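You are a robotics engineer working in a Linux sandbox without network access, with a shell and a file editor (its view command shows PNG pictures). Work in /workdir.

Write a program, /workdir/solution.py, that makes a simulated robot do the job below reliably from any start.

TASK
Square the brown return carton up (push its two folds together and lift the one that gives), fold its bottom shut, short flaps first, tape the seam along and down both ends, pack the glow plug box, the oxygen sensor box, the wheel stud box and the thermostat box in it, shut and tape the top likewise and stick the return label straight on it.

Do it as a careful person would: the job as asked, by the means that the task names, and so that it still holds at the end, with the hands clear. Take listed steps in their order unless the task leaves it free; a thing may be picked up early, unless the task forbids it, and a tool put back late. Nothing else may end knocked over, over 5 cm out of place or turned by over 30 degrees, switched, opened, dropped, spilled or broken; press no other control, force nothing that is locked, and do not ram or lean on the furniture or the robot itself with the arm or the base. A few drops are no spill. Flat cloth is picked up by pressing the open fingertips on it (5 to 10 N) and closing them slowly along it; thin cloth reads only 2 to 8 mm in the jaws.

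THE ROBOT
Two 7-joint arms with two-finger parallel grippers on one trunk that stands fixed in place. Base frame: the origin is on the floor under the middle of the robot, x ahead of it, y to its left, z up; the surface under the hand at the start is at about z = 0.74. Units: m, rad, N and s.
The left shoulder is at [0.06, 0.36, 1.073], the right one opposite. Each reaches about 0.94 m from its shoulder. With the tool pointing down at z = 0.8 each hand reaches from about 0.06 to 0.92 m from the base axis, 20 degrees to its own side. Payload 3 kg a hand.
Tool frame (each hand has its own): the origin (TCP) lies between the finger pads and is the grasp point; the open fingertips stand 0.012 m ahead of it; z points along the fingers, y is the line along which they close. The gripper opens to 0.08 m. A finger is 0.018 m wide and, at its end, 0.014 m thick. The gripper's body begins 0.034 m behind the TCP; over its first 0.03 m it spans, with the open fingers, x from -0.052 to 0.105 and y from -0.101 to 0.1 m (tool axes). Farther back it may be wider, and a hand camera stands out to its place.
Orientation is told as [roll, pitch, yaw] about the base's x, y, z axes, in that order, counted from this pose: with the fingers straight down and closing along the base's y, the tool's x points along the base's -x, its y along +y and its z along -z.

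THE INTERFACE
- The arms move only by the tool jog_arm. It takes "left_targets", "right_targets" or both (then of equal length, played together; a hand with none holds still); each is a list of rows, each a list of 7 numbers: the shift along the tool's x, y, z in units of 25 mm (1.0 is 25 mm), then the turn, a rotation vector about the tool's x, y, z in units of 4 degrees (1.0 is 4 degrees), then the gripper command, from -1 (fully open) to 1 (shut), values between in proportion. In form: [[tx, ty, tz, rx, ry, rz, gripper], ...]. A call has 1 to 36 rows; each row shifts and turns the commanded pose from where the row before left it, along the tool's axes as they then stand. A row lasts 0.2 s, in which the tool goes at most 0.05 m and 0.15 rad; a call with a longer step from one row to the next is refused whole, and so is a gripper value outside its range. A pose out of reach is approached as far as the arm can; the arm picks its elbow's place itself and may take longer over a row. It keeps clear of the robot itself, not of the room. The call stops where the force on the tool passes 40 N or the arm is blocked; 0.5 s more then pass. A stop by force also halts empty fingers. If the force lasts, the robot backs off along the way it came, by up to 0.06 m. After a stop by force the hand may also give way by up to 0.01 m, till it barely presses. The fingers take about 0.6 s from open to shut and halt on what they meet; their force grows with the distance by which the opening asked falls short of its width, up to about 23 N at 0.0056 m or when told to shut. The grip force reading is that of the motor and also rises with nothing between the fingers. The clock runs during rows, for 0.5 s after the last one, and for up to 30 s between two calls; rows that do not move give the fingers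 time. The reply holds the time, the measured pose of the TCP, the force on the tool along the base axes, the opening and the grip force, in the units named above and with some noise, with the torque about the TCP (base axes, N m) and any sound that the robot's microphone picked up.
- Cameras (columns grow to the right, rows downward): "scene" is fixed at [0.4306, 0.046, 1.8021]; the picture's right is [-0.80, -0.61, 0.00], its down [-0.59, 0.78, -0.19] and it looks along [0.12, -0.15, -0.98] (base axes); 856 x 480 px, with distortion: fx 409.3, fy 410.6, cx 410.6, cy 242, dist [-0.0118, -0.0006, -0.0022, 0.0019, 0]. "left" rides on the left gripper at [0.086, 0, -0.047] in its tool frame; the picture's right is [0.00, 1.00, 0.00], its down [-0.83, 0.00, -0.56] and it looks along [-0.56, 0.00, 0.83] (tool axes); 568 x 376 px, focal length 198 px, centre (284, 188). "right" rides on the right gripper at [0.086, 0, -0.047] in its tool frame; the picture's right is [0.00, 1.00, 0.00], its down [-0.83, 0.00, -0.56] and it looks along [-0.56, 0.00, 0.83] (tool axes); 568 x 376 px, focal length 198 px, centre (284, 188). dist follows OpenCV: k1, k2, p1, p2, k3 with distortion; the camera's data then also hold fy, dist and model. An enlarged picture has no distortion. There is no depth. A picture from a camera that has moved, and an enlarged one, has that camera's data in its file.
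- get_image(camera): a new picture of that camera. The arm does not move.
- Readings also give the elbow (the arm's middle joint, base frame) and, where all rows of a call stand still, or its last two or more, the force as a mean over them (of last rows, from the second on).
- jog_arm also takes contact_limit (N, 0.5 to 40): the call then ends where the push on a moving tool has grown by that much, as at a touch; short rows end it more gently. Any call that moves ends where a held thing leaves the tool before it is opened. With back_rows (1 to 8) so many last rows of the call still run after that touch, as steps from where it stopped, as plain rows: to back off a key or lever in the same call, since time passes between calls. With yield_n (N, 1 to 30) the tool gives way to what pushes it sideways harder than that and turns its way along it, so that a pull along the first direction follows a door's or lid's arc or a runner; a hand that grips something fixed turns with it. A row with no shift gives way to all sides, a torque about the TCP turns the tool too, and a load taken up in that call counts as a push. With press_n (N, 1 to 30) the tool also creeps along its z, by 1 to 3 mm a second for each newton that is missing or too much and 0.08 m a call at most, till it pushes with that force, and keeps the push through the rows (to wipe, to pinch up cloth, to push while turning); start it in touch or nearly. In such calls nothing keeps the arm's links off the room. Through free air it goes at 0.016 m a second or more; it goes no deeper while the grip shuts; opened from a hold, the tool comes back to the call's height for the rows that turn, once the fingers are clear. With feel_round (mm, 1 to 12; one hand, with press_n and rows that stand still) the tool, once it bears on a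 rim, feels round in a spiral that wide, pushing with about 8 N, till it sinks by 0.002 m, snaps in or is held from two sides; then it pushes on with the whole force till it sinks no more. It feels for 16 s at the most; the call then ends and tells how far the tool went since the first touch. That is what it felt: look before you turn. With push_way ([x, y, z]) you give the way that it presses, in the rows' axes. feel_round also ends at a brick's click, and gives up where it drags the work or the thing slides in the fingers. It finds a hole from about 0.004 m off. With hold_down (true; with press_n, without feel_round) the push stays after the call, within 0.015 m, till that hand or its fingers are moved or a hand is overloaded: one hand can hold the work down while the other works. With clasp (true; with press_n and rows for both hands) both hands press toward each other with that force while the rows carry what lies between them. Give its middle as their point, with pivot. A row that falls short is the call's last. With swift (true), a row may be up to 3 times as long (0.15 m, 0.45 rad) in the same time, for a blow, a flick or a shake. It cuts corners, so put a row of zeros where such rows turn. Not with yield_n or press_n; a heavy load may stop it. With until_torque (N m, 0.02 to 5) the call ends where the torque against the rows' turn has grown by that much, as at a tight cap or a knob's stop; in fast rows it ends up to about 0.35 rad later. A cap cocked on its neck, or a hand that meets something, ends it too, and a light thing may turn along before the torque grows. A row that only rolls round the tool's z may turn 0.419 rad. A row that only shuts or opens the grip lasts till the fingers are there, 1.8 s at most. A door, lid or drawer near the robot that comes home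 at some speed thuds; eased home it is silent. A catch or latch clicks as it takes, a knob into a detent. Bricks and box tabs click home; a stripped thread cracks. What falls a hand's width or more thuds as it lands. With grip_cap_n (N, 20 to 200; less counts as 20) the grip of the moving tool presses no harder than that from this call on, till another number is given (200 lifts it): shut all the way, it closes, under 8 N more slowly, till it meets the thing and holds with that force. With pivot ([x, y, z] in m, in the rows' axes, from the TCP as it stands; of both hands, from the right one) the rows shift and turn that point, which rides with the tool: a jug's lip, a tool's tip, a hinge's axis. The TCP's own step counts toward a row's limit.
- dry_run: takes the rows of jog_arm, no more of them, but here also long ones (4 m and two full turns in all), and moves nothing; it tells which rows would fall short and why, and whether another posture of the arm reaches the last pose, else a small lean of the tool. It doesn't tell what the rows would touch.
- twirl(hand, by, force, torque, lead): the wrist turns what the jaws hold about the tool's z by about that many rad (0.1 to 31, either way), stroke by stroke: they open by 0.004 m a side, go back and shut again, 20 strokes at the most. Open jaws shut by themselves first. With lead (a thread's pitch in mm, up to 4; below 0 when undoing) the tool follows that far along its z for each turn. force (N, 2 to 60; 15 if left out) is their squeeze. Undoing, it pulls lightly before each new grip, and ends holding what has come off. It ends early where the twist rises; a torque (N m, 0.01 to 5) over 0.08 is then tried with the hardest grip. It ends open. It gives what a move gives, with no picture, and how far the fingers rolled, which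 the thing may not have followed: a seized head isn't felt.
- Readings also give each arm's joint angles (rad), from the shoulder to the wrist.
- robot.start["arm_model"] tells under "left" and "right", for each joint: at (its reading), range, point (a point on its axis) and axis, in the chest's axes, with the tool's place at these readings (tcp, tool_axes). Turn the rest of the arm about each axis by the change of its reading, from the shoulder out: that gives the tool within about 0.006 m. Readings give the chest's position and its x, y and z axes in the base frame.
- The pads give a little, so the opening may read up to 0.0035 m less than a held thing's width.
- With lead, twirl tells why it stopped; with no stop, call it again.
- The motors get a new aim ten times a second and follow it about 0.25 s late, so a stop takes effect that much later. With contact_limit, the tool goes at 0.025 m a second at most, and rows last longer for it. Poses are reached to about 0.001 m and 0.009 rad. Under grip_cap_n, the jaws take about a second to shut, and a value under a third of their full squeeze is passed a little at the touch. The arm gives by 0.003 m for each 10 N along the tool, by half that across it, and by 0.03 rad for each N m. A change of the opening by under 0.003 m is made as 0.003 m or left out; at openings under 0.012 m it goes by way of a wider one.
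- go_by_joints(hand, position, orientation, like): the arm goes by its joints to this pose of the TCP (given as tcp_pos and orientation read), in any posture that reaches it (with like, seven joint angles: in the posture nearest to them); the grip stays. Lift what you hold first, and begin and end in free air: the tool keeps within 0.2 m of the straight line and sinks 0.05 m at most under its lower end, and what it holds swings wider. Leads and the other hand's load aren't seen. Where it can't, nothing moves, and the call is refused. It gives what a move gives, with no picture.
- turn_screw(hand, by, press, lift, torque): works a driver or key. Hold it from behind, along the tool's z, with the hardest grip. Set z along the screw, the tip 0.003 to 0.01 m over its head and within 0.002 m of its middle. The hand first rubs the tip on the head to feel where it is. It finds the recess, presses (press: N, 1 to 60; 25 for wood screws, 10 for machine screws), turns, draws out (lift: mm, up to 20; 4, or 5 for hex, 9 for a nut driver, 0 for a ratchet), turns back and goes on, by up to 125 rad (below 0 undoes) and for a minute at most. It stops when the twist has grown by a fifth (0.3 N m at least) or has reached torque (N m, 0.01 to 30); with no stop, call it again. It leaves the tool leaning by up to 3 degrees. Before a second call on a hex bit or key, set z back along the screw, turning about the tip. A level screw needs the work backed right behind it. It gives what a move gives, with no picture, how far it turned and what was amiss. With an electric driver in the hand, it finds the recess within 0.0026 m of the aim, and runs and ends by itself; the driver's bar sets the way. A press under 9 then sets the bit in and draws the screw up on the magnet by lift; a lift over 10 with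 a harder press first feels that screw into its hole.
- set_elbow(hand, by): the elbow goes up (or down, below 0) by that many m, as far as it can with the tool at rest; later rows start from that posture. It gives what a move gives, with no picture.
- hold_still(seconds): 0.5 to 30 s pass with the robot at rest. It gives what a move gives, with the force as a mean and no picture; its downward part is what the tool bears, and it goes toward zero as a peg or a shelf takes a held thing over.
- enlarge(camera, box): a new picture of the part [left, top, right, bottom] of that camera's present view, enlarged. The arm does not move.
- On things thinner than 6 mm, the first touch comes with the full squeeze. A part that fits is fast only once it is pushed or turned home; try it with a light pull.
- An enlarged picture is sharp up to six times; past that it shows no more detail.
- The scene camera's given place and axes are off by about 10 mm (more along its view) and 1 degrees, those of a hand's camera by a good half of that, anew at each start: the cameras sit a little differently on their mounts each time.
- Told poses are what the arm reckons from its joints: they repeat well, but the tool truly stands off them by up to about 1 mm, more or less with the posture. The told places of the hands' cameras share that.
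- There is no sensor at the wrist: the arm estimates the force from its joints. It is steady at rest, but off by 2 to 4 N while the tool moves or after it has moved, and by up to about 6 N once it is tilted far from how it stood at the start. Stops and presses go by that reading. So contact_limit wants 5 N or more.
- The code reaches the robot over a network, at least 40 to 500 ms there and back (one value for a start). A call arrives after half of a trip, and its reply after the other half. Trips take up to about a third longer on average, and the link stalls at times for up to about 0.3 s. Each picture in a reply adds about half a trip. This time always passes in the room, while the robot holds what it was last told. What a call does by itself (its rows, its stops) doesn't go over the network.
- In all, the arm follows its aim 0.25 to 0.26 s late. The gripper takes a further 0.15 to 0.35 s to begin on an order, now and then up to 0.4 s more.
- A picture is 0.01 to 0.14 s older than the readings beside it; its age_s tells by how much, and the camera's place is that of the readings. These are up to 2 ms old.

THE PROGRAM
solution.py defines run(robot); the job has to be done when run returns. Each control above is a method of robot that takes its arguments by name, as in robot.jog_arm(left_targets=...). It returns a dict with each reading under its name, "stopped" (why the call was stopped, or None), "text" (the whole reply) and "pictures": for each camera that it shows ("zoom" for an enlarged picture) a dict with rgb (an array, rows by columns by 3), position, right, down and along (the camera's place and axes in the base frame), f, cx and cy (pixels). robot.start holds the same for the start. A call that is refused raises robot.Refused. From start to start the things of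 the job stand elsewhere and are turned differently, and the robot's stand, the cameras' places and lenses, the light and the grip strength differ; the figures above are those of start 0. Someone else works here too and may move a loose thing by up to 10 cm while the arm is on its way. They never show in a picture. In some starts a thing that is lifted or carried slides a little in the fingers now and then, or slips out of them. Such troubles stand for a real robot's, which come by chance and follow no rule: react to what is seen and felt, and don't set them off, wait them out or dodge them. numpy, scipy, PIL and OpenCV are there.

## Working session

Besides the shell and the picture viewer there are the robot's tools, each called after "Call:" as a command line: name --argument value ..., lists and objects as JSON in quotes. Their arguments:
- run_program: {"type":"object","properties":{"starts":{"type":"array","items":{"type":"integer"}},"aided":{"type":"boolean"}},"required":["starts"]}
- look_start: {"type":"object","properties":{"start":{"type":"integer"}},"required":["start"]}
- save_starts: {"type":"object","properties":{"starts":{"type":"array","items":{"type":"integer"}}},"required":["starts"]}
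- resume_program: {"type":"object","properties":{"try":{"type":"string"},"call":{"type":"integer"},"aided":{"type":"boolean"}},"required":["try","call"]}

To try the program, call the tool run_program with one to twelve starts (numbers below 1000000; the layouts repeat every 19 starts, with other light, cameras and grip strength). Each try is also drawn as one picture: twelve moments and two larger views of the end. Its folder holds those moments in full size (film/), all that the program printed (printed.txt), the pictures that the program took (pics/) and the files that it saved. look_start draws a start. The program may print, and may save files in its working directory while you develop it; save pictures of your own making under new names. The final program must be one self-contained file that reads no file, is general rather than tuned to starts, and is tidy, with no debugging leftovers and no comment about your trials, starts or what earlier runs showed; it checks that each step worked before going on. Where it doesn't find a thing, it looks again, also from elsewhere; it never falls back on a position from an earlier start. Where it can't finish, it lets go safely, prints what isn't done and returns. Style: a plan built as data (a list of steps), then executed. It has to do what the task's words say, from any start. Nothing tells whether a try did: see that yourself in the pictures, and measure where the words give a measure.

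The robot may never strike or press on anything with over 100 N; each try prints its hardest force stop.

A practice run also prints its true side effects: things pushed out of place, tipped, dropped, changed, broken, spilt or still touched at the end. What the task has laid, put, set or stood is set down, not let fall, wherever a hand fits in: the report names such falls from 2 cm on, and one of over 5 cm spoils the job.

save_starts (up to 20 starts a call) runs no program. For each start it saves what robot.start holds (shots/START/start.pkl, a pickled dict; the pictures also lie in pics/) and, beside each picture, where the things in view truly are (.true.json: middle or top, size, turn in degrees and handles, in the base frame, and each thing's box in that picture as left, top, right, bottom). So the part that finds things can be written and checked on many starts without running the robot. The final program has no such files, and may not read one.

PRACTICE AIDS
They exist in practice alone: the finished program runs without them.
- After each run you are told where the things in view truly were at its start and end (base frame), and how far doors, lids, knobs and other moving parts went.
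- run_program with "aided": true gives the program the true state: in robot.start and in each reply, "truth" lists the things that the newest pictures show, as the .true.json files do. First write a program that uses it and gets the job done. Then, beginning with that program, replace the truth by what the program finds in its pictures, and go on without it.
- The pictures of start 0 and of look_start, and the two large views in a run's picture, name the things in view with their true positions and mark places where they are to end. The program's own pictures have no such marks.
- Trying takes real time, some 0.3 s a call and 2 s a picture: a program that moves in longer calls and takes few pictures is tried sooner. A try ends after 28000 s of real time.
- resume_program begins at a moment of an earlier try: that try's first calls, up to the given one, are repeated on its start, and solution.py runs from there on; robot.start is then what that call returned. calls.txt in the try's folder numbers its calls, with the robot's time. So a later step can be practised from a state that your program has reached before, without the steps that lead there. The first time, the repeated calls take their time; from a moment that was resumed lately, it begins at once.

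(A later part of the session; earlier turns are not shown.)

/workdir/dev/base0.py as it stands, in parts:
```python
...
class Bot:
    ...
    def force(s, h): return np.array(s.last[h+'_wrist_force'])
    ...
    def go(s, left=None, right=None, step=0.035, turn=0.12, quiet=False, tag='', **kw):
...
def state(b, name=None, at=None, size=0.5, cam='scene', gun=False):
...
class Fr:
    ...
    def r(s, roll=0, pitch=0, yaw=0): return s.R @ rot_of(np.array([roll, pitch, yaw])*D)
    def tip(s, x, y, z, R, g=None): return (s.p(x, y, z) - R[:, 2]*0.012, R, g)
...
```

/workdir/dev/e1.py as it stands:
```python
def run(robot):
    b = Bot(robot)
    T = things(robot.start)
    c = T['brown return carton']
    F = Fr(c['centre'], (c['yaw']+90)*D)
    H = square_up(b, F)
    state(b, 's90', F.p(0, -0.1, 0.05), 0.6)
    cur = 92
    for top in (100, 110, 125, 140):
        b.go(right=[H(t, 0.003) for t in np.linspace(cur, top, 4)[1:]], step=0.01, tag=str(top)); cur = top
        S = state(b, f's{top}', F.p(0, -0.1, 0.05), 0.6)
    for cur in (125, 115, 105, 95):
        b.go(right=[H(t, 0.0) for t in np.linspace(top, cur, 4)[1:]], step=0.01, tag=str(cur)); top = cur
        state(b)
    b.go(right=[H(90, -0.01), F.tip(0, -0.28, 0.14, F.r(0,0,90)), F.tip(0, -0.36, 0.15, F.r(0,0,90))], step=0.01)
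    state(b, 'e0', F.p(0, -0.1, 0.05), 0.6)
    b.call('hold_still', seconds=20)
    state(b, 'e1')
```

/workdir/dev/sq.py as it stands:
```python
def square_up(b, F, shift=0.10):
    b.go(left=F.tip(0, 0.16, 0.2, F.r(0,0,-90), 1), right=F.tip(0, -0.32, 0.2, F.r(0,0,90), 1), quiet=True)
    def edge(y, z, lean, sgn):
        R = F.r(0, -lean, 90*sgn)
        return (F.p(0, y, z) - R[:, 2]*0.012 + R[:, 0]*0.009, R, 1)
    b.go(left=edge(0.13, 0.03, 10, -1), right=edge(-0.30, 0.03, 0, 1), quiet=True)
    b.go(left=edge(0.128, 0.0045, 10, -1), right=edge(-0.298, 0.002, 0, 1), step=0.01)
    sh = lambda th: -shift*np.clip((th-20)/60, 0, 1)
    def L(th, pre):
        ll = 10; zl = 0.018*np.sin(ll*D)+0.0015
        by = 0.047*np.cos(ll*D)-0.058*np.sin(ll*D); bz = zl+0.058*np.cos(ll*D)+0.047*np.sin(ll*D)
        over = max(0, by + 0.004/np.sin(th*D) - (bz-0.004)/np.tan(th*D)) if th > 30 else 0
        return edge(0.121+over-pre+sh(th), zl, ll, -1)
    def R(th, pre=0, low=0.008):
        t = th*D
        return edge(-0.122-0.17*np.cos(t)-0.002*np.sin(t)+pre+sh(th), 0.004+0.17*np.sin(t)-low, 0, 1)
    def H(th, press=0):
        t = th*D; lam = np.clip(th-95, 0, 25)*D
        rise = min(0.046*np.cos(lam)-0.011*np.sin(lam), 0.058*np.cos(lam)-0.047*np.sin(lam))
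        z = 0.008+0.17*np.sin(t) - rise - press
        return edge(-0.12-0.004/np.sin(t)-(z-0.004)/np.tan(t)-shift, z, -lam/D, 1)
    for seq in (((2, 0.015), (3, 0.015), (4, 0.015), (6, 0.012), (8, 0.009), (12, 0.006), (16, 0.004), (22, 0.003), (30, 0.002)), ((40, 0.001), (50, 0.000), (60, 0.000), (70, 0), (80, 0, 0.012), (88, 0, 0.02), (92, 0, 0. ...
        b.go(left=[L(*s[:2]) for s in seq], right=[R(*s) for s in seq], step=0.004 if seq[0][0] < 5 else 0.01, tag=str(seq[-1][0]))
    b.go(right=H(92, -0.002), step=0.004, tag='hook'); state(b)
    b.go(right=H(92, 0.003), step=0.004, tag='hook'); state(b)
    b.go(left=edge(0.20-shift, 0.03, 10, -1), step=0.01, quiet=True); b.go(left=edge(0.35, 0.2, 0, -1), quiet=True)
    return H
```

Call:
run_program --starts '[12]' --aided true

```text
start 12: the program ran to its end; ended at 62 s after 33 calls; force stops 1, the hardest at 44 N; side effects: none; picture: runs/012_start12/film.png
truly, at the start (base frame, m): brown return carton middle [0.596, -0.26, 0.742], turned -98.0 degrees; glow plug box middle [0.579, 0.056, 0.754], turned -21.0 degrees; brown return carton inside top [0.552, -0.253, 0.828], turned -98.0 degrees; oxygen sensor box middle [0.533, 0.187, 0.762], turned 28.0 degrees; wheel stud box middle [0.679, -0.04, 0.76], turned 98.0 degrees; thermostat box middle [0.667, 0.234, 0.765], turned -20.0 degrees; return label middle [0.792, 0.004, 0.815], turned -116.0 degrees; brown return carton left wall middle [0.601, -0.225, 0.749], turned to 2.0 degrees (shut 90.0, open 0.0); brown return carton left bottom flap middle [0.512, -0.212, 0.749], turned to 0.0 degrees (shut 90.0, open 0.0); brown return carton front bottom flap middle [0.503, -0.246, 0.742], turned to 0.0 degrees (shut 90.0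, open 0.0); brown return carton back wall middle [0.571, -0.428, 0.752], turned to 178.0 degrees (shut 90.0, open 0.0); brown return carton back bottom flap middle [0.479, -0.414, 0.752], turned to 0.0 degrees (shut 90.0, open 0.0); brown return carton left top flap middle [0.69, -0.238, 0.749], turned to 0.0 degrees (shut 90.0, open 0.0); brown return carton front top flap middle [0.689, -0.274, 0.742], turned to 0.0 degrees (shut 90.0, open 0.0); brown return carton back top flap middle [0.664, -0.442, 0.752], turned to 0.0 degrees (shut 90.0, open 0.0); label feeder middle [0.815, -0.007, 0.777], turned -116.0 degrees
truly, at the end (base frame, m): brown return carton middle [0.604, -0.231, 0.742], turned -98.0 degrees; glow plug box middle [0.579, 0.056, 0.754], turned -21.0 degrees; brown return carton inside top [0.56, -0.225, 0.828], turned -98.0 degrees; oxygen sensor box middle [0.533, 0.187, 0.762], turned 28.0 degrees; wheel stud box middle [0.679, -0.04, 0.76], turned 98.0 degrees; thermostat box middle [0.667, 0.234, 0.765], turned -20.0 degrees; return label middle [0.792, 0.004, 0.815], turned -116.0 degrees; brown return carton right wall middle [0.575, -0.427, 0.779], turned to 25.5 degrees (shut 90.0, open 0.0); brown return carton right bottom flap middle [0.486, -0.414, 0.778], turned to -0.0 degrees (shut 90.0, open 0.0); brown return carton right top flap middle [0.664, -0.439, 0.778], turned to -0.0 degrees (shut 90.0, open 0.0); brown return carton back wall middle [0.582, -0.383, 0.819], turned to 154.5 degrees (shut 90.0, open 0.0); red tape gun middle [0.75, -0.6, 0.769], turned 29.0 degrees; brown return carton back bottom flap middle [0.489, -0.369, 0.819], turned to 0.0 degrees (shut 90.0, open 0.0); brown return carton back top flap middle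 [0.675, -0.396, 0.819], turned to 0.0 degrees (shut 90.0, open 0.0); label feeder middle [0.815, -0.007, 0.777], turned -116.0 degrees; brown return carton left wall middle [0.61, -0.187, 0.782], turned to 25.5 degrees (shut 90.0, open 0.0)
truly, parts that move: brown return carton left wall turns from 90 (shut) to 0 (open) degrees: 2 at the start, 2 to 87 on the way, 25.5 at the end; brown return carton left bottom flap turns from 90 (shut) to 0 (open) degrees: 0 at the start, 0 to 0 on the way, 0 at the end; brown return carton front bottom flap turns from 90 (shut) to 0 (open) degrees: 0 at the start, 0 to 0 on the way, 0 at the end; brown return carton back wall turns from 90 (shut) to 0 (open) degrees: 178 at the start, 93 to 178 on the way, 154.5 at the end; brown return carton back bottom flap turns from 90 (shut) to 0 (open) degrees: 0 at the start, 0 to 0 on the way, 0 at the end; brown return carton left top flap turns from 90 (shut) to 0 (open) degrees: 0 at the start, 0 to 0 on the way, 0 at the end; brown return carton front top flap turns from 90 (shut) to 0 (open) degrees: 0 at the start, 0 to 0 on the way, 0 at the end; brown return carton back top flap turns from 90 (shut) to 0 (open) degrees: 0 at the start, 0 to 0 on the way, 0 at the end
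```

```bash
cd /workdir/dev; ./L | sed 's/[bflr][bt]f=-\?0\(\.[0-9]\)\? //g; s/ gap=0.0//; s/ bw=[0-9.]*//' | grep -v ' l e='; ./M 3 560 s90 s140 e0
```

```text
#3  r e=[-0.9,0.4,-0.1] a=0.2 F=[-0.9,1.5,-1.1]
#4 30 r e=[-0.7,-1.9,0.2] a=0.2 F=[-2.1,-5.0,-0.1]
#5 92 r e=[-0.1,-2.9,10.5] a=0.4 F=[-6.6,-6.6,19.5]
#6 hook r e=[0.4,-5.4,19.3] a=0.8 F=[-1.3,-2.3,-1.1]
   ! stopped in row 3 (right hand): the force on the tool passed its limit at 44 N (the readings are from after the stop); the commanded pose is now the measured one
#7   S None lw=83.2 root=[0.588,-0.34,0.742] yaw=-98.0 tilt=0
#8 hook r e=[1.1,1.2,1.6] a=0.2 F=[-1.9,-2.8,1.9]
#9   S None lw=87 root=[0.588,-0.344,0.742] yaw=-98.0 tilt=0
#13   S s90 lw=29.2 root=[0.604,-0.232,0.742] yaw=-98.0 tilt=0
#14 100 r e=[0.6,1.2,-0.1] a=0.4 F=[-0.5,0.3,-0.9]
#15   S s100 lw=29.2 root=[0.604,-0.232,0.742] yaw=-98.0 tilt=0
#16 110 r e=[0.9,1.3,-0.4] a=0.2 F=[0.4,0.1,-0.6]
#17   S s110 lw=29.2 root=[0.604,-0.232,0.742] yaw=-98.0 tilt=0
#18 125 r e=[0.5,1.4,-0.0] a=0.3 F=[-1.4,-3.0,0.2]
#19   S s125 lw=29.2 root=[0.604,-0.232,0.742] yaw=-98.0 tilt=0
#20 140 r e=[0.1,0.9,-0.2] a=0.3 F=[-0.4,-3.3,-1.0]
#21   S s140 lw=25.5 root=[0.604,-0.231,0.742] yaw=-98.0 tilt=0
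#22 125 r e=[0.5,1.1,-0.2] a=0.2 F=[0.0,-1.1,0.6]
#23   S None lw=25.5 root=[0.604,-0.231,0.742] yaw=-98.0 tilt=0
#24 115 r e=[0.6,1.6,-0.5] a=0.3 F=[-0.5,0.1,-0.7]
#25   S None lw=25.5 root=[0.604,-0.231,0.742] yaw=-98.0 tilt=0
#26 105 r e=[0.7,2.0,-0.5] a=0.3 F=[-1.6,-1.1,1.1]
#27   S None lw=25.5 root=[0.604,-0.231,0.742] yaw=-98.0 tilt=0
#28 95 r e=[0.8,1.7,0.0] a=0.4 F=[0.2,1.7,-0.1]
#29   S None lw=25.5 root=[0.604,-0.231,0.742] yaw=-98.0 tilt=0
#30  r e=[0.3,1.9,-0.1] a=0.4 F=[-2.1,-1.5,-1.7]
#31   S e0 lw=25.5 root=[0.604,-0.231,0.742] yaw=-98.0 tilt=0
#32 hold_still r e=[0.4,2.0,0.0] a=0.4 F=[-2.2,-1.7,-1.7]
#33   S e1 lw=25.5 root=[0.604,-0.231,0.742] yaw=-98.0 tilt=0
```

View /workdir/view/a.png

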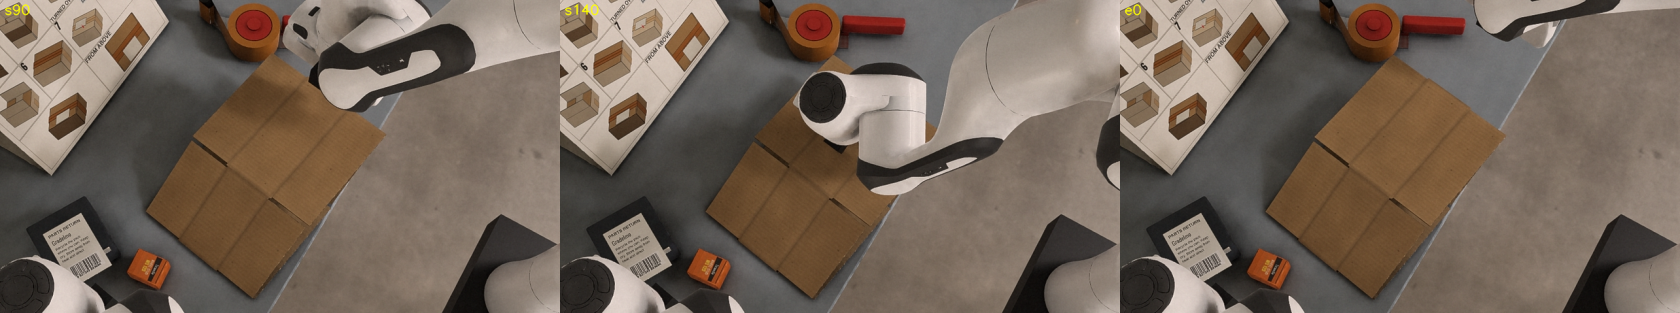

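```bash
cd /workdir/dev; python3 - <<'EOF'
s=open('sq.py').read()
s=s.replace("by = 0.047*np.cos","by = 0.040*np.cos").replace("+0.047*np.sin(ll*D)","+0.040*np.sin(ll*D)")
s=s.replace("""    def R(th, pre=0, low=0.008):
        t = th*D
        return edge(-0.122-0.17*np.cos(t)-0.002*np.sin(t)+pre+sh(th), 0.004+0.17*np.sin(t)-low, 0, 1)""","""    def R(th, pre=0, low=0.008):
        t = th*D
        return edge(-0.122-0.17*np.cos(t)-0.002*np.sin(t)+pre+sh(th), 0.004+0.17*np.sin(t)-low, np.interp(th, [70, 95], [0, 10]), 1)""")
s=s.replace("""lam = np.clip(th-95, 0, 25)*D
        rise = min(0.046*np.cos(lam)-0.011*np.sin(lam), 0.058*np.cos(lam)-0.047*np.sin(lam))""","""lam = min(th-105, 20)*D
        rise = min(0.058*np.cos(lam)-0.022*np.sin(lam), 0.058*np.cos(lam)-0.043*np.sin(lam))""")
s=s.replace("(80, 0, 0.012), (88, 0, 0.02), (92, 0, 0.03)","(80, 0, 0.008), (88, 0, 0.01), (95, 0, 0.012)")
s=s.replace("""    b.go(right=H(92, -0.002), step=0.004, tag='hook'); state(b)
    b.go(right=H(92, 0.003), step=0.004, tag='hook'); state(b)
""","""    state(b)
    for pr in (-0.03, -0.015, -0.008, -0.004, -0.001, 0.002, 0.005):
        b.go(right=H(95, pr), step=0.004, tag=f'hook{pr}'); state(b)
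        if b.force('right')[2] > 8: break
    b.press = pr
""")
open('sq.py','w').write(s)
s=open('e1.py').read()
s=s.replace('cur = 92','cur = 95').replace('H(t, 0.003)','H(t, b.press)').replace('H(t, 0.0)','H(t, b.press-0.003)')
s=s.replace("[H(90, -0.01), F.tip(0, -0.28, 0.14, F.r(0,0,90)), F.tip(0, -0.36, 0.15, F.r(0,0,90))]","[H(90, -0.012), F.tip(0, -0.28, 0.14, F.r(0,-15,90)), F.tip(0, -0.36, 0.15, F.r(0,0,90))]")
open('e1.py','w').write(s)
EOF
cat base0.py sq.py e1.py > ../solution.py
```

```text
(no output)
```

Call:
run_program --starts '[12]' --aided true

```text
start 12: the program ran to its end; ended at 67 s after 44 calls; force stops 0; side effects: none; picture: runs/013_start12/film.png
truly, at the start (base frame, m): brown return carton middle [0.596, -0.26, 0.742], turned -98.0 degrees; glow plug box middle [0.579, 0.056, 0.754], turned -21.0 degrees; brown return carton inside top [0.552, -0.253, 0.828], turned -98.0 degrees; oxygen sensor box middle [0.533, 0.187, 0.762], turned 28.0 degrees; wheel stud box middle [0.679, -0.04, 0.76], turned 98.0 degrees; thermostat box middle [0.667, 0.234, 0.765], turned -20.0 degrees; return label middle [0.792, 0.004, 0.815], turned -116.0 degrees; brown return carton left wall middle [0.601, -0.225, 0.749], turned to 2.0 degrees (shut 90.0, open 0.0); brown return carton left bottom flap middle [0.512, -0.212, 0.749], turned to 0.0 degrees (shut 90.0, open 0.0); brown return carton front bottom flap middle [0.503, -0.246, 0.742], turned to 0.0 degrees (shut 90.0, open 0.0); brown return carton back wall middle [0.571, -0.428, 0.752], turned to 178.0 degrees (shut 90.0, open 0.0); brown return carton back bottom flap middle [0.479, -0.414, 0.752], turned to 0.0 degrees (shut 90.0, open 0.0); brown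 return carton left top flap middle [0.69, -0.238, 0.749], turned to 0.0 degrees (shut 90.0, open 0.0); brown return carton front top flap middle [0.689, -0.274, 0.742], turned to 0.0 degrees (shut 90.0, open 0.0); brown return carton back top flap middle [0.664, -0.442, 0.752], turned to 0.0 degrees (shut 90.0, open 0.0); label feeder middle [0.815, -0.007, 0.777], turned -116.0 degrees
truly, at the end (base frame, m): brown return carton middle [0.585, -0.361, 0.742], turned -98.0 degrees; glow plug box middle [0.579, 0.056, 0.754], turned -21.0 degrees; oxygen sensor box middle [0.533, 0.187, 0.762], turned 28.0 degrees; wheel stud box middle [0.679, -0.04, 0.76], turned 98.0 degrees; thermostat box middle [0.667, 0.234, 0.765], turned -20.0 degrees; return label middle [0.792, 0.004, 0.815], turned -116.0 degrees; brown return carton right wall middle [0.565, -0.496, 0.827], turned to 80.2 degrees (shut 90.0, open 0.0); brown return carton right bottom flap middle [0.476, -0.483, 0.827], turned to -0.0 degrees (shut 90.0, open 0.0); brown return carton right top flap middle [0.654, -0.508, 0.827], turned to -0.0 degrees (shut 90.0, open 0.0); brown return carton back wall middle [0.581, -0.389, 0.913], turned to 99.8 degrees (shut 90.0, open 0.0); brown return carton back bottom flap middle [0.488, -0.376, 0.913], turned to 0.0 degrees (shut 90.0, open 0.0); brown return carton back top flap middle [0.673, -0.402, 0.913], turned to 0.0 degrees (shut 90.0, open 0.0); red tape gun middle [0.75, -0.6, 0.769], turned 29.0 degrees; label feeder middle [0.815, -0.007, 0.777], turned -116.0 degrees; brown return carton front bottom flap middle [0.492, -0.347, 0.742], turned to 0.0 degrees (shut 90.0, open 0.0); brown return carton front top flap middle [0.677, -0.374, 0.742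], turned to 0.1 degrees (shut 90.0, open 0.0)
truly, parts that move: brown return carton left wall turns from 90 (shut) to 0 (open) degrees: 2 at the start, 2 to 135 on the way, 105.5 at the end; brown return carton left bottom flap turns from 90 (shut) to 0 (open) degrees: 0 at the start, 0 to 0 on the way, 0 at the end; brown return carton front bottom flap turns from 90 (shut) to 0 (open) degrees: 0 at the start, 0 to 0 on the way, 0 at the end; brown return carton back wall turns from 90 (shut) to 0 (open) degrees: 178 at the start, 45 to 178 on the way, 99.8 at the end; brown return carton back bottom flap turns from 90 (shut) to 0 (open) degrees: 0 at the start, 0 to 0 on the way, 0 at the end; brown return carton left top flap turns from 90 (shut) to 0 (open) degrees: 0 at the start, 0 to 0 on the way, 0 at the end; brown return carton front top flap turns from 90 (shut) to 0 (open) degrees: 0 at the start, 0 to 0.1 on the way, 0.1 at the end; brown return carton back top flap turns from 90 (shut) to 0 (open) degrees: 0 at the start, 0 to 0 on the way, 0 at the end
```

```bash
cd /workdir/dev; ./L | sed 's/[bflr][bt]f=-\?0\(\.[0-9]\)\? //g; s/ gap=0.0//; s/ bw=[0-9.]*//' | grep -v ' l e='; ./M 3 560 s90 s140 e0
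```

```text
#3  r e=[-0.7,0.1,-0.1] a=0.3 F=[-1.9,-0.4,-0.9]
#4 30 r e=[-0.7,-1.4,0.8] a=0.2 F=[0.1,-5.0,-0.8]
#5 95 r e=[0.0,-2.3,1.3] a=0.2 F=[-2.4,-5.1,0.4]
#6   S None lw=82.1 root=[0.585,-0.356,0.765] yaw=-98.0 tilt=11 rtf=-0
#7 hook-0.03 r e=[-0.3,-1.7,1.2] a=0.2 F=[-1.6,-5.6,-0.1]
#8   S None lw=86.6 root=[0.584,-0.358,0.757] yaw=-98.0 tilt=7 rtf=-0
#9 hook-0.015 r e=[-0.1,-1.6,1.2] a=0.2 F=[-2.7,-2.9,-0.2]
#10   S None lw=90.6 root=[0.584,-0.359,0.75] yaw=-98.0 tilt=4 rtf=-0
#11 hook-0.008 r e=[-0.5,-1.3,0.2] a=0.3 F=[-0.6,-2.3,-1.0]
#12   S None lw=92.7 root=[0.584,-0.36,0.746] yaw=-98.0 tilt=2 rtf=-0
#13 hook-0.004 r e=[-0.3,-0.8,1.1] a=0.3 F=[-1.9,-2.4,-0.1]
#14   S None lw=94.7 root=[0.584,-0.36,0.742] yaw=-98.0 tilt=0 rtf=-0
#15 hook-0.001 r e=[0.0,-1.0,1.2] a=0.3 F=[-1.2,-3.9,1.4]
#16   S None lw=94.7 root=[0.584,-0.36,0.742] yaw=-98.0 tilt=0 rtf=-0
#17 hook0.002 r e=[-0.6,-0.9,1.9] a=0.3 F=[-2.8,-3.8,0.9]
#18   S None lw=94.7 root=[0.584,-0.36,0.742] yaw=-98.0 tilt=0 rtf=-0
#19 hook0.005 r e=[-0.0,-0.7,4.3] a=0.3 F=[-2.4,-3.8,6.6]
#20   S None lw=94.6 root=[0.584,-0.36,0.742] yaw=-98.0 tilt=0 rtf=-0
#24   S s90 lw=94.9 root=[0.584,-0.36,0.742] yaw=-98.0 tilt=0 rtf=-0
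#25 100 r e=[0.5,0.7,4.2] a=0.3 F=[-0.3,-0.1,1.7]
#26   S s100 lw=100.4 root=[0.584,-0.36,0.742] yaw=-98.0 tilt=0 rtf=-0
#27 110 r e=[0.2,1.1,2.9] a=0.5 F=[-0.3,-1.2,4.7]
#28   S s110 lw=110.6 root=[0.584,-0.36,0.742] yaw=-98.0 tilt=0 rtf=-0
#29 125 r e=[-0.1,-0.1,1.7] a=0.1 F=[-0.5,-0.6,1.3]
#30   S s125 lw=126.8 root=[0.584,-0.361,0.742] yaw=-98.0 tilt=0 rw=126.8
#31 140 r e=[2.1,-2.5,13.1] a=1.2 F=[-4.5,-9.2,31.4]
#32   S s140 lw=135 root=[0.586,-0.363,0.742] yaw=-98.0 tilt=0 rw=135
#33 125 r e=[-0.7,0.2,0.1] a=0.1 F=[-1.0,-1.4,-1.9]
#34   S None lw=125.8 root=[0.584,-0.36,0.742] yaw=-98.0 tilt=0 rw=125.8
#35 115 r e=[-0.5,0.2,1.6] a=0.3 F=[-1.2,-1.1,0.0]
#36   S None lw=115.2 root=[0.585,-0.361,0.742] yaw=-98.0 tilt=0 rw=115.2
#37 105 r e=[-0.7,0.3,1.3] a=0.4 F=[-1.6,-0.3,1.2]
#38   S None lw=105.5 root=[0.585,-0.361,0.742] yaw=-98.0 tilt=0 rw=105.5
#39 95 r e=[-0.3,0.4,1.5] a=0.3 F=[-2.6,1.4,2.3]
#40   S None root=[0.585,-0.361,0.742] yaw=-98.0 tilt=0 rw=95.6
#41  r e=[0.4,0.2,1.3] a=0.3 F=[-0.4,-0.2,-0.7]
#42   S e0 root=[0.585,-0.361,0.742] yaw=-98.0 tilt=0 rw=80.2
#43 hold_still r e=[0.2,0.4,1.1] a=0.3 F=[-0.5,-0.4,-0.7]
#44   S e1 root=[0.585,-0.361,0.742] yaw=-98.0 tilt=0 rw=80.2
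```

View /workdir/view/a.png

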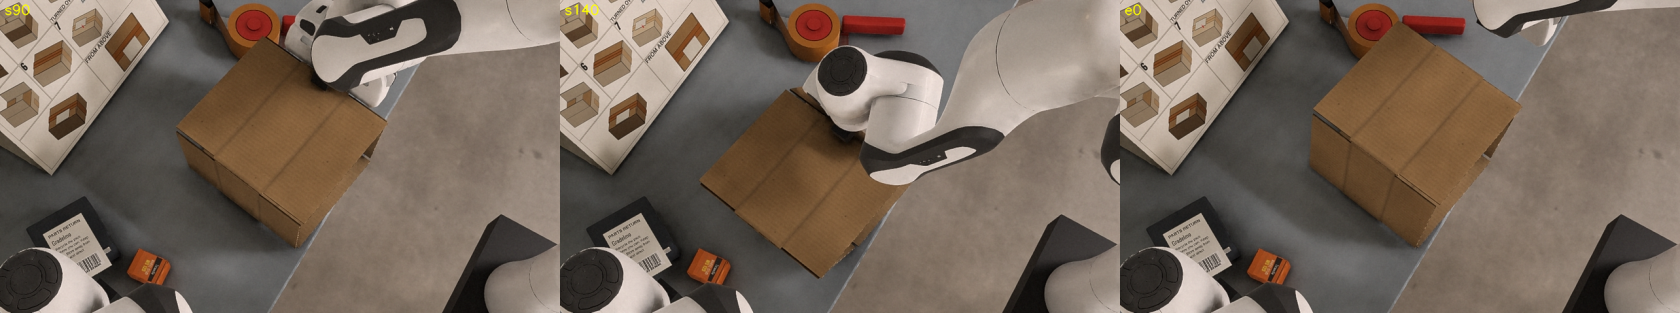

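```bash
cd /workdir; ls; ls dev; cat dev/base0.py; cat dev/sq.py; cat dev/e1.py; cat dev/L dev/M
```

```text
dev
pics
runs
shots
solution.py
start0
view
L
M
base0.py
e1.py
mont.py
sq.py
import numpy as np, cv2, pickle
from scipy.spatial.transform import Rotation as Rot, Slerp
R0 = np.diag([-1.0, 1.0, -1.0])
def rot_of(rpy): return Rot.from_euler('xyz', rpy).as_matrix() @ R0
def rpy_of(R): return Rot.from_matrix(R @ R0.T).as_euler('xyz')
def Rz(a): return Rot.from_euler('z', a).as_matrix()
def Ry(a): return Rot.from_euler('y', a).as_matrix()
def Rx(a): return Rot.from_euler('x', a).as_matrix()
D = np.pi/180
def log(*a):
    with open('log.txt', 'a') as f: print(*a, file=f)
def frame(z, y):
    z = np.array(z, float); z /= np.linalg.norm(z)
    y = np.array(y, float); y = y - z*(y@z); y /= np.linalg.norm(y)
    return np.column_stack([np.cross(y, z), y, z])
class Bot:
    def __init__(s, robot):
        s.r = robot; s.last = robot.start; s.grip = {'left': -1, 'right': -1}; s.n = 0; s.cmd = {}
        if 'left_tcp_pos' not in s.last: s.last = robot.hold_still(seconds=0.5); s.n = 1
        for h in s.grip:
            g = s.last[h+'_finger_gap']; s.grip[h] = 1 if s.last[h+'_gripper_force']>5 else (-1 if g > 0.078 else 1 - g/0.04)
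            s.cmd[h] = s.pose(h)
    def pose(s, h): return np.array(s.last[h+'_tcp_pos']), rot_of(s.last[h+'_orientation'])
    def force(s, h): return np.array(s.last[h+'_wrist_force'])
    def rows(s, h, way, n):
        p, R = s.cmd[h]; out = []
        for k, w in enumerate(way):
            q = p if w[0] is None else np.array(w[0], float); Q = R if w[1] is None else w[1]
            if len(w) > 2 and w[2] is not None: s.grip[h] = w[2]
            rv = Rot.from_matrix(R.T @ Q).as_rotvec()
            m = n[k]
            d = (q-p)/m; dR = Rot.from_rotvec(rv/m).as_matrix()
            for i in range(m):
                out.append([*(R.T@d/0.025), *(rv/m/(4*D)), s.grip[h]]); R = R@dR
            p = q
        s.cmd[h] = (p, R)
        return [[float(v) for v in r] for r in out]
    def counts(s, h, way, step, turn):
        p, R = s.cmd[h]; out = []
        for w in way:
            q = p if w[0] is None else np.array(w[0], float); Q = R if w[1] is None else w[1]
            rv = Rot.from_matrix(R.T @ Q).as_rotvec()
            out.append(max(1, int(np.ceil(max(np.linalg.norm(q-p)/step, np.linalg.norm(rv)/turn))))); p, R = q, Q
        return out
    def go(s, left=None, right=None, step=0.035, turn=0.12, quiet=False, tag='', **kw):
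        ways = {h: (w if isinstance(w, list) else [w]) for h, w in (('left', left), ('right', right)) if w is not None}
        cs = [s.counts(h, w, step, turn) for h, w in ways.items()]
        n = [max(c) for c in zip(*cs)]
        rows = {h: s.rows(h, w, n) for h, w in ways.items()}
        N = sum(n); short = False
        for i in range(0, N, 36):
            s.last = s.r.jog_arm(**{h+'_targets': r[i:i+36] for h, r in rows.items()}, **kw); s.n += 1
            short = short or 'out of reach' in s.last['text']
            if s.last['stopped'] or short: break
        if not quiet: s.say(ways, tag)
        if s.last['stopped'] or short or 'press_n' in kw or 'yield_n' in kw:
            for h in ways: s.cmd[h] = s.pose(h)
        return s.last
    def call(s, name, **kw):
        s.last = getattr(s.r, name)(**kw); s.n += 1
        if name == 'go_by_joints': s.cmd[kw['hand']] = s.pose(kw['hand'])
        s.say([kw['hand']] if 'hand' in kw else ('left', 'right'), name)
        return s.last
    def say(s, hands=('left', 'right'), tag=''):
        L = s.last
        for h in hands:
            p, R = s.pose(h); e = (p-s.cmd[h][0])*1000; a = Rot.from_matrix(R@s.cmd[h][1].T).as_rotvec()/D
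            log(f"#{s.n} {tag} {h[0]} e={np.round(e,1).tolist()} a={np.linalg.norm(a):.1f} F={L[h+'_wrist_force']} gap={L[h+'_finger_gap']} @@ t={L['t']:.1f} p={L[h+'_tcp_pos']} o={np.round(np.array(L[h+'_orientation'])/D,1).tolist()} T={L[h+'_ft_torque']} gf={L[h+'_gripper_force']} q={np.round(L[h+'_joint angles'],2).tolist()}".replace(', ', ','))
        extra = [l for l in L['text'].split('\n') if not l.startswith(('t:', 'left_', 'right_', 'chest', 'stops so', 'left joints allow', 'right joints allow'))]
        if extra: log('   !', ' | '.join(extra))
    def pic(s, cam, name=None, box=None):
        o = s.r.get_image(camera=cam) if box is None else s.r.enlarge(camera=cam, box=[int(b) for b in box]); s.n += 1
        p = o['pictures'][cam if box is None else 'zoom']
        if name:
            cv2.imwrite(f'{name}.png', p['rgb'][:, :, ::-1])
            pickle.dump((p, o.get('truth')), open(f'{name}.pkl', 'wb'))
        s.reply = o
        return p
def project(p, X):
    d = np.array(X, float) - p['position']
    x, y, z = d@p['right'], d@p['down'], d@p['along']
    return np.stack([p['cx'] + p['f']*x/z, p['cy'] + p.get('fy', p['f'])*y/z], -1)
CAM_P = np.array([0.086, 0, -0.047]); CAM_A = np.array([-0.5644, 0, 0.8255])
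def view_pose(target, look, dist, ydir):
    C = frame(look, ydir); Ct = frame(CAM_A, [0, 1, 0])
    R = C @ Ct.T
    return np.array(target) - C[:, 2]*dist - R@CAM_P, R
def zoom_at(b, cam, name, X, size):
    p = b.robot_pics[cam] if cam == 'scene' and hasattr(b, 'robot_pics') else b.pic(cam)
    if cam == 'scene': b.robot_pics = {'scene': p}
    u, v = project(p, X); half = p['f']*size/2/((np.array(X)-p['position'])@p['along'])
    H, W = p['rgb'].shape[:2]; k = W/H
    return b.pic(cam, name, [max(0, u-half*k), max(0, v-half), min(W, u+half*k), min(H, v+half)])
def state(b, name=None, at=None, size=0.5, cam='scene', gun=False):
    if at is not None: zoom_at(b, cam, name, at, size)
    else: b.pic(cam, name)
    s = []
    for t in b.reply.get('truth', []):
        n = t['name']
        if n == 'brown return carton': s.append(f"root={t['centre']} yaw={t['yaw']} tilt={t['tilt']}")
        elif 'now' in t: s.append(''.join(w[0] for w in n.split()[3:])+'=%g' % t['now'])
        elif 'gun' in n and gun: s.append(f"zgun={t['centre']} {t['yaw']} {t['tilt']} h={t.get('handles')}")
    log(f'#{b.n}   S', name, ' '.join(sorted(s)).replace(', ', ','))
    return {t['name']: t for t in b.reply.get('truth', [])}
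class Fr:
    def __init__(s, o, a): s.o = np.array([o[0], o[1], 0.74]); s.a = a; s.R = Rz(a)
    def p(s, x, y, z): return s.o + s.R @ np.array([x, y, z])
    def r(s, roll=0, pitch=0, yaw=0): return s.R @ rot_of(np.array([roll, pitch, yaw])*D)
    def tip(s, x, y, z, R, g=None): return (s.p(x, y, z) - R[:, 2]*0.012, R, g)
def things(o): return {t['name']: t for t in o['truth']}
PROFILE = np.array([(0.009, 0.012), (-0.009, 0.012), (0.0105, -0.034), (-0.0105, -0.034), (0.02, -0.036), (-0.02, -0.036), (-0.056, -0.046), (-0.056, -0.085), (0.098, -0.049), (0.111, -0.071), (0.072, -0.062), (0.045, -0.11), (-0.045, -0.11)])
def square_up(b, F, shift=0.10):
    b.go(left=F.tip(0, 0.16, 0.2, F.r(0,0,-90), 1), right=F.tip(0, -0.32, 0.2, F.r(0,0,90), 1), quiet=True)
    def edge(y, z, lean, sgn):
        R = F.r(0, -lean, 90*sgn)
        return (F.p(0, y, z) - R[:, 2]*0.012 + R[:, 0]*0.009, R, 1)
    b.go(left=edge(0.13, 0.03, 10, -1), right=edge(-0.30, 0.03, 0, 1), quiet=True)
    b.go(left=edge(0.128, 0.0045, 10, -1), right=edge(-0.298, 0.002, 0, 1), step=0.01)
    sh = lambda th: -shift*np.clip((th-20)/60, 0, 1)
    def L(th, pre):
        ll = 10; zl = 0.018*np.sin(ll*D)+0.0015
        by = 0.040*np.cos(ll*D)-0.058*np.sin(ll*D); bz = zl+0.058*np.cos(ll*D)+0.040*np.sin(ll*D)
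        over = max(0, by + 0.004/np.sin(th*D) - (bz-0.004)/np.tan(th*D)) if th > 30 else 0
        return edge(0.121+over-pre+sh(th), zl, ll, -1)
    def R(th, pre=0, low=0.008):
        t = th*D
        return edge(-0.122-0.17*np.cos(t)-0.002*np.sin(t)+pre+sh(th), 0.004+0.17*np.sin(t)-low, np.interp(th, [70, 95], [0, 10]), 1)
    def H(th, press=0):
        t = th*D; lam = min(th-105, 20)*D
        rise = min(0.058*np.cos(lam)-0.022*np.sin(lam), 0.058*np.cos(lam)-0.043*np.sin(lam))
        z = 0.008+0.17*np.sin(t) - rise - press
        return edge(-0.12-0.004/np.sin(t)-(z-0.004)/np.tan(t)-shift, z, -lam/D, 1)
    for seq in (((2, 0.015), (3, 0.015), (4, 0.015), (6, 0.012), (8, 0.009), (12, 0.006), (16, 0.004), (22, 0.003), (30, 0.002)), ((40, 0.001), (50, 0.000), (60, 0.000), (70, 0), (80, 0, 0.008), (88, 0, 0.01), (95, 0, 0.012))):
        b.go(left=[L(*s[:2]) for s in seq], right=[R(*s) for s in seq], step=0.004 if seq[0][0] < 5 else 0.01, tag=str(seq[-1][0]))
    state(b)
    for pr in (-0.03, -0.015, -0.008, -0.004, -0.001, 0.002, 0.005):
        b.go(right=H(95, pr), step=0.004, tag=f'hook{pr}'); state(b)
        if b.force('right')[2] > 8: break
    b.press = pr
    b.go(left=edge(0.20-shift, 0.03, 10, -1), step=0.01, quiet=True); b.go(left=edge(0.35, 0.2, 0, -1), quiet=True)
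    return H
def run(robot):
    b = Bot(robot)
    T = things(robot.start)
    c = T['brown return carton']
    F = Fr(c['centre'], (c['yaw']+90)*D)
    H = square_up(b, F)
    state(b, 's90', F.p(0, -0.1, 0.05), 0.6)
    cur = 95
    for top in (100, 110, 125, 140):
        b.go(right=[H(t, b.press) for t in np.linspace(cur, top, 4)[1:]], step=0.01, tag=str(top)); cur = top
        S = state(b, f's{top}', F.p(0, -0.1, 0.05), 0.6)
    for cur in (125, 115, 105, 95):
        b.go(right=[H(t, b.press-0.003) for t in np.linspace(top, cur, 4)[1:]], step=0.01, tag=str(cur)); top = cur
        state(b)
    b.go(right=[H(90, -0.012), F.tip(0, -0.28, 0.14, F.r(0,-15,90)), F.tip(0, -0.36, 0.15, F.r(0,0,90))], step=0.01)
    state(b, 'e0', F.p(0, -0.1, 0.05), 0.6)
    b.call('hold_still', seconds=20)
    state(b, 'e1')
#!/bin/bash
# show the newest run's log (short form); L -v for long
d=$(ls -d /workdir/runs/*/ | tail -1)
if [ "$1" = "-v" ]; then cat $d/log.txt; else sed 's/ @@.*//' $d/log.txt; fi
#!/bin/bash
# montage of the newest run: M cols width names...
d=$(ls -d /workdir/runs/*/ | tail -1); c=$1; w=$2; shift 2; cd $d
fs=""; for n in "$@"; do fs="$fs $n.png"; done
/workdir/dev/mont.py /workdir/view/a.png $c $w $fs
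```

View /workdir/start0/pics/000_scene.png

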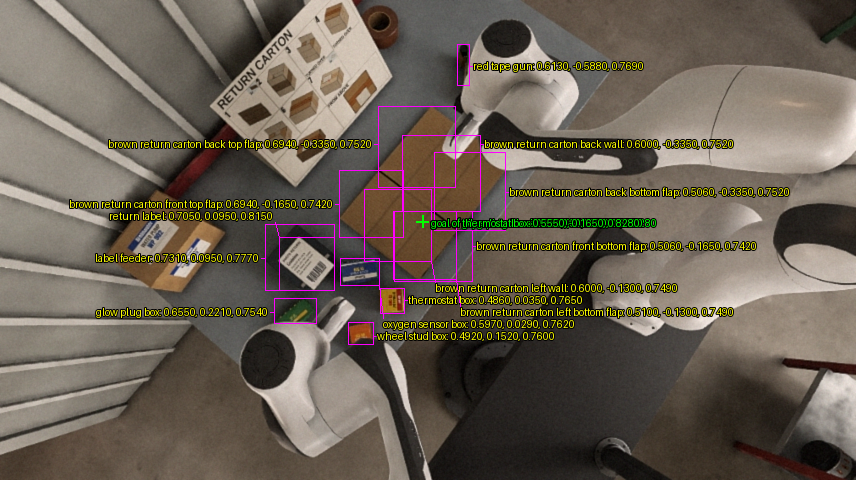

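```bash
cd /workdir; cat shots/0/pics/000_scene.true.json 2>/dev/null | head -c 6000; ls shots/0 shots/0/pics; ls runs
```

```text
{"time_s": 0.0, "things": [{"name": "brown return carton", "centre": [0.6, -0.165, 0.742], "size": [0.24, 0.101, 0.004], "yaw": -90.0, "tilt": 0, "foot_top_z": [0.74, 0.743]}, {"name": "glow plug box", "centre": [0.655, 0.221, 0.754], "size": [0.1, 0.042, 0.028], "yaw": 79.0, "tilt": 0, "foot_top_z": [0.74, 0.768], "box": [274, 298, 316, 323]}, {"name": "brown return carton inside", "top": [0.555, -0.165, 0.828], "size": [0.228, 0.158], "yaw": -90.0}, {"name": "oxygen sensor box", "centre": [0.597, 0.029, 0.762], "size": [0.09, 0.05, 0.045], "yaw": 47.0, "tilt": 0, "foot_top_z": [0.74, 0.785], "box": [340, 258, 379, 285]}, {"name": "wheel stud box", "centre": [0.492, 0.152, 0.76], "size": [0.05, 0.06, 0.04], "yaw": 50.0, "tilt": 0, "foot_top_z": [0.74, 0.78], "box": [348, 322, 373, 344]}, {"name": "thermostat box", "centre": [0.486, 0.035, 0.765], "size": [0.056, 0.056, 0.05], "yaw": 131.0, "tilt": 0, "foot_top_z": [0.74, 0.79], "box": [380, 288, 404, 313]}, {"name": "return label", "centre": [0.705, 0.095, 0.815], "size": [0.076, 0.114, 0.0], "yaw": -90.0, "tilt": 0, "foot_top_z": [0.814, 0.816], "box": [279, 237, 334, 290]}, {"name": "brown return carton back wall", "centre": [0.6, -0.335, 0.752], "moves": "turns", "axis": [-1.0, 0.0, 0.0], "pivot": [0.6, -0.455, 0.75], "now": 178.0, "shut_open": [90.0, 0.0], "box": [402, 135, 480, 211]}, {"name": "brown return carton back bottom flap", "centre": [0.506, -0.335, 0.752], "handles": [[0.471, -0.374, 0.752]], "moves": "turns", "axis": [0.0, -1.0, 0.0], "pivot": [0.549, -0.335, 0.752], "now": 0.0, "shut_open": [90.0, 0.0], "box": [434, 152, 505, 230]}, {"name": "brown return carton back top flap",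 "centre": [0.694, -0.335, 0.752], "handles": [[0.729, -0.335, 0.752]], "moves": "turns", "axis": [0.0, 1.0, 0.0], "pivot": [0.651, -0.335, 0.752], "now": 0.0, "shut_open": [90.0, 0.0], "box": [378, 106, 455, 187]}, {"name": "brown return carton front bottom flap", "centre": [0.506, -0.165, 0.742], "handles": [[0.471, -0.126, 0.742]], "moves": "turns", "axis": [0.0, 1.0, 0.0], "pivot": [0.549, -0.165, 0.742], "now": 0.0, "shut_open": [90.0, 0.0], "box": [394, 211, 472, 281]}, {"name": "label feeder", "centre": [0.731, 0.095, 0.777], "size": [0.12, 0.118, 0.075], "yaw": -90.0, "tilt": 0, "foot_top_z": [0.74, 0.815], "box": [265, 224, 334, 290]}, {"name": "brown return carton left wall", "centre": [0.6, -0.13, 0.749], "moves": "turns", "axis": [-1.0, 0.0, 0.0], "pivot": [0.6, -0.215, 0.75], "now": 2.0, "shut_open": [90.0, 0.0], "box": [364, 189, 431, 261]}, {"name": "red tape gun", "centre": [0.613, -0.588, 0.769], "size": [0.307, 0.125, 0.058], "yaw": 5.0, "tilt": 0, "foot_top_z": [0.74, 0.798], "handles": [[0.522, -0.613, 0.769]], "box": [457, 44, 469, 85]}, {"name": "brown return carton left bottom flap", "centre": [0.51, -0.13, 0.749], "handles": [[0.475, -0.157, 0.75]], "moves": "turns", "axis": [0.0, -1.0, 0.03], "pivot": [0.553, -0.13, 0.749], "now": 0.0, "shut_open": [90.0, 0.0], "box": [393, 211, 456, 279]}, {"name": "brown return carton front top flap", "centre": [0.694, -0.165, 0.742], "handles": [[0.729, -0.165, 0.742]], "moves": "turns", "axis": [0.0, -1.0, 0.0], "pivot": [0.651, -0.165, 0.742], "now": 0.0, "shut_open": [90.0, 0.0], "box": [339, 170, 403, 237]}]}shots/0:
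pics
start.pkl

shots/0/pics:
000_left.json
000_left.png
000_left.true.json
000_right.json
000_right.png
000_right.true.json
000_scene.json
000_scene.png
000_scene.true.json
002_start0
003_start0
004_start0
005_start12
006_start12
007_start12
008_start12
009_start12
010_start12
011_start12
012_start12
013_start12
```

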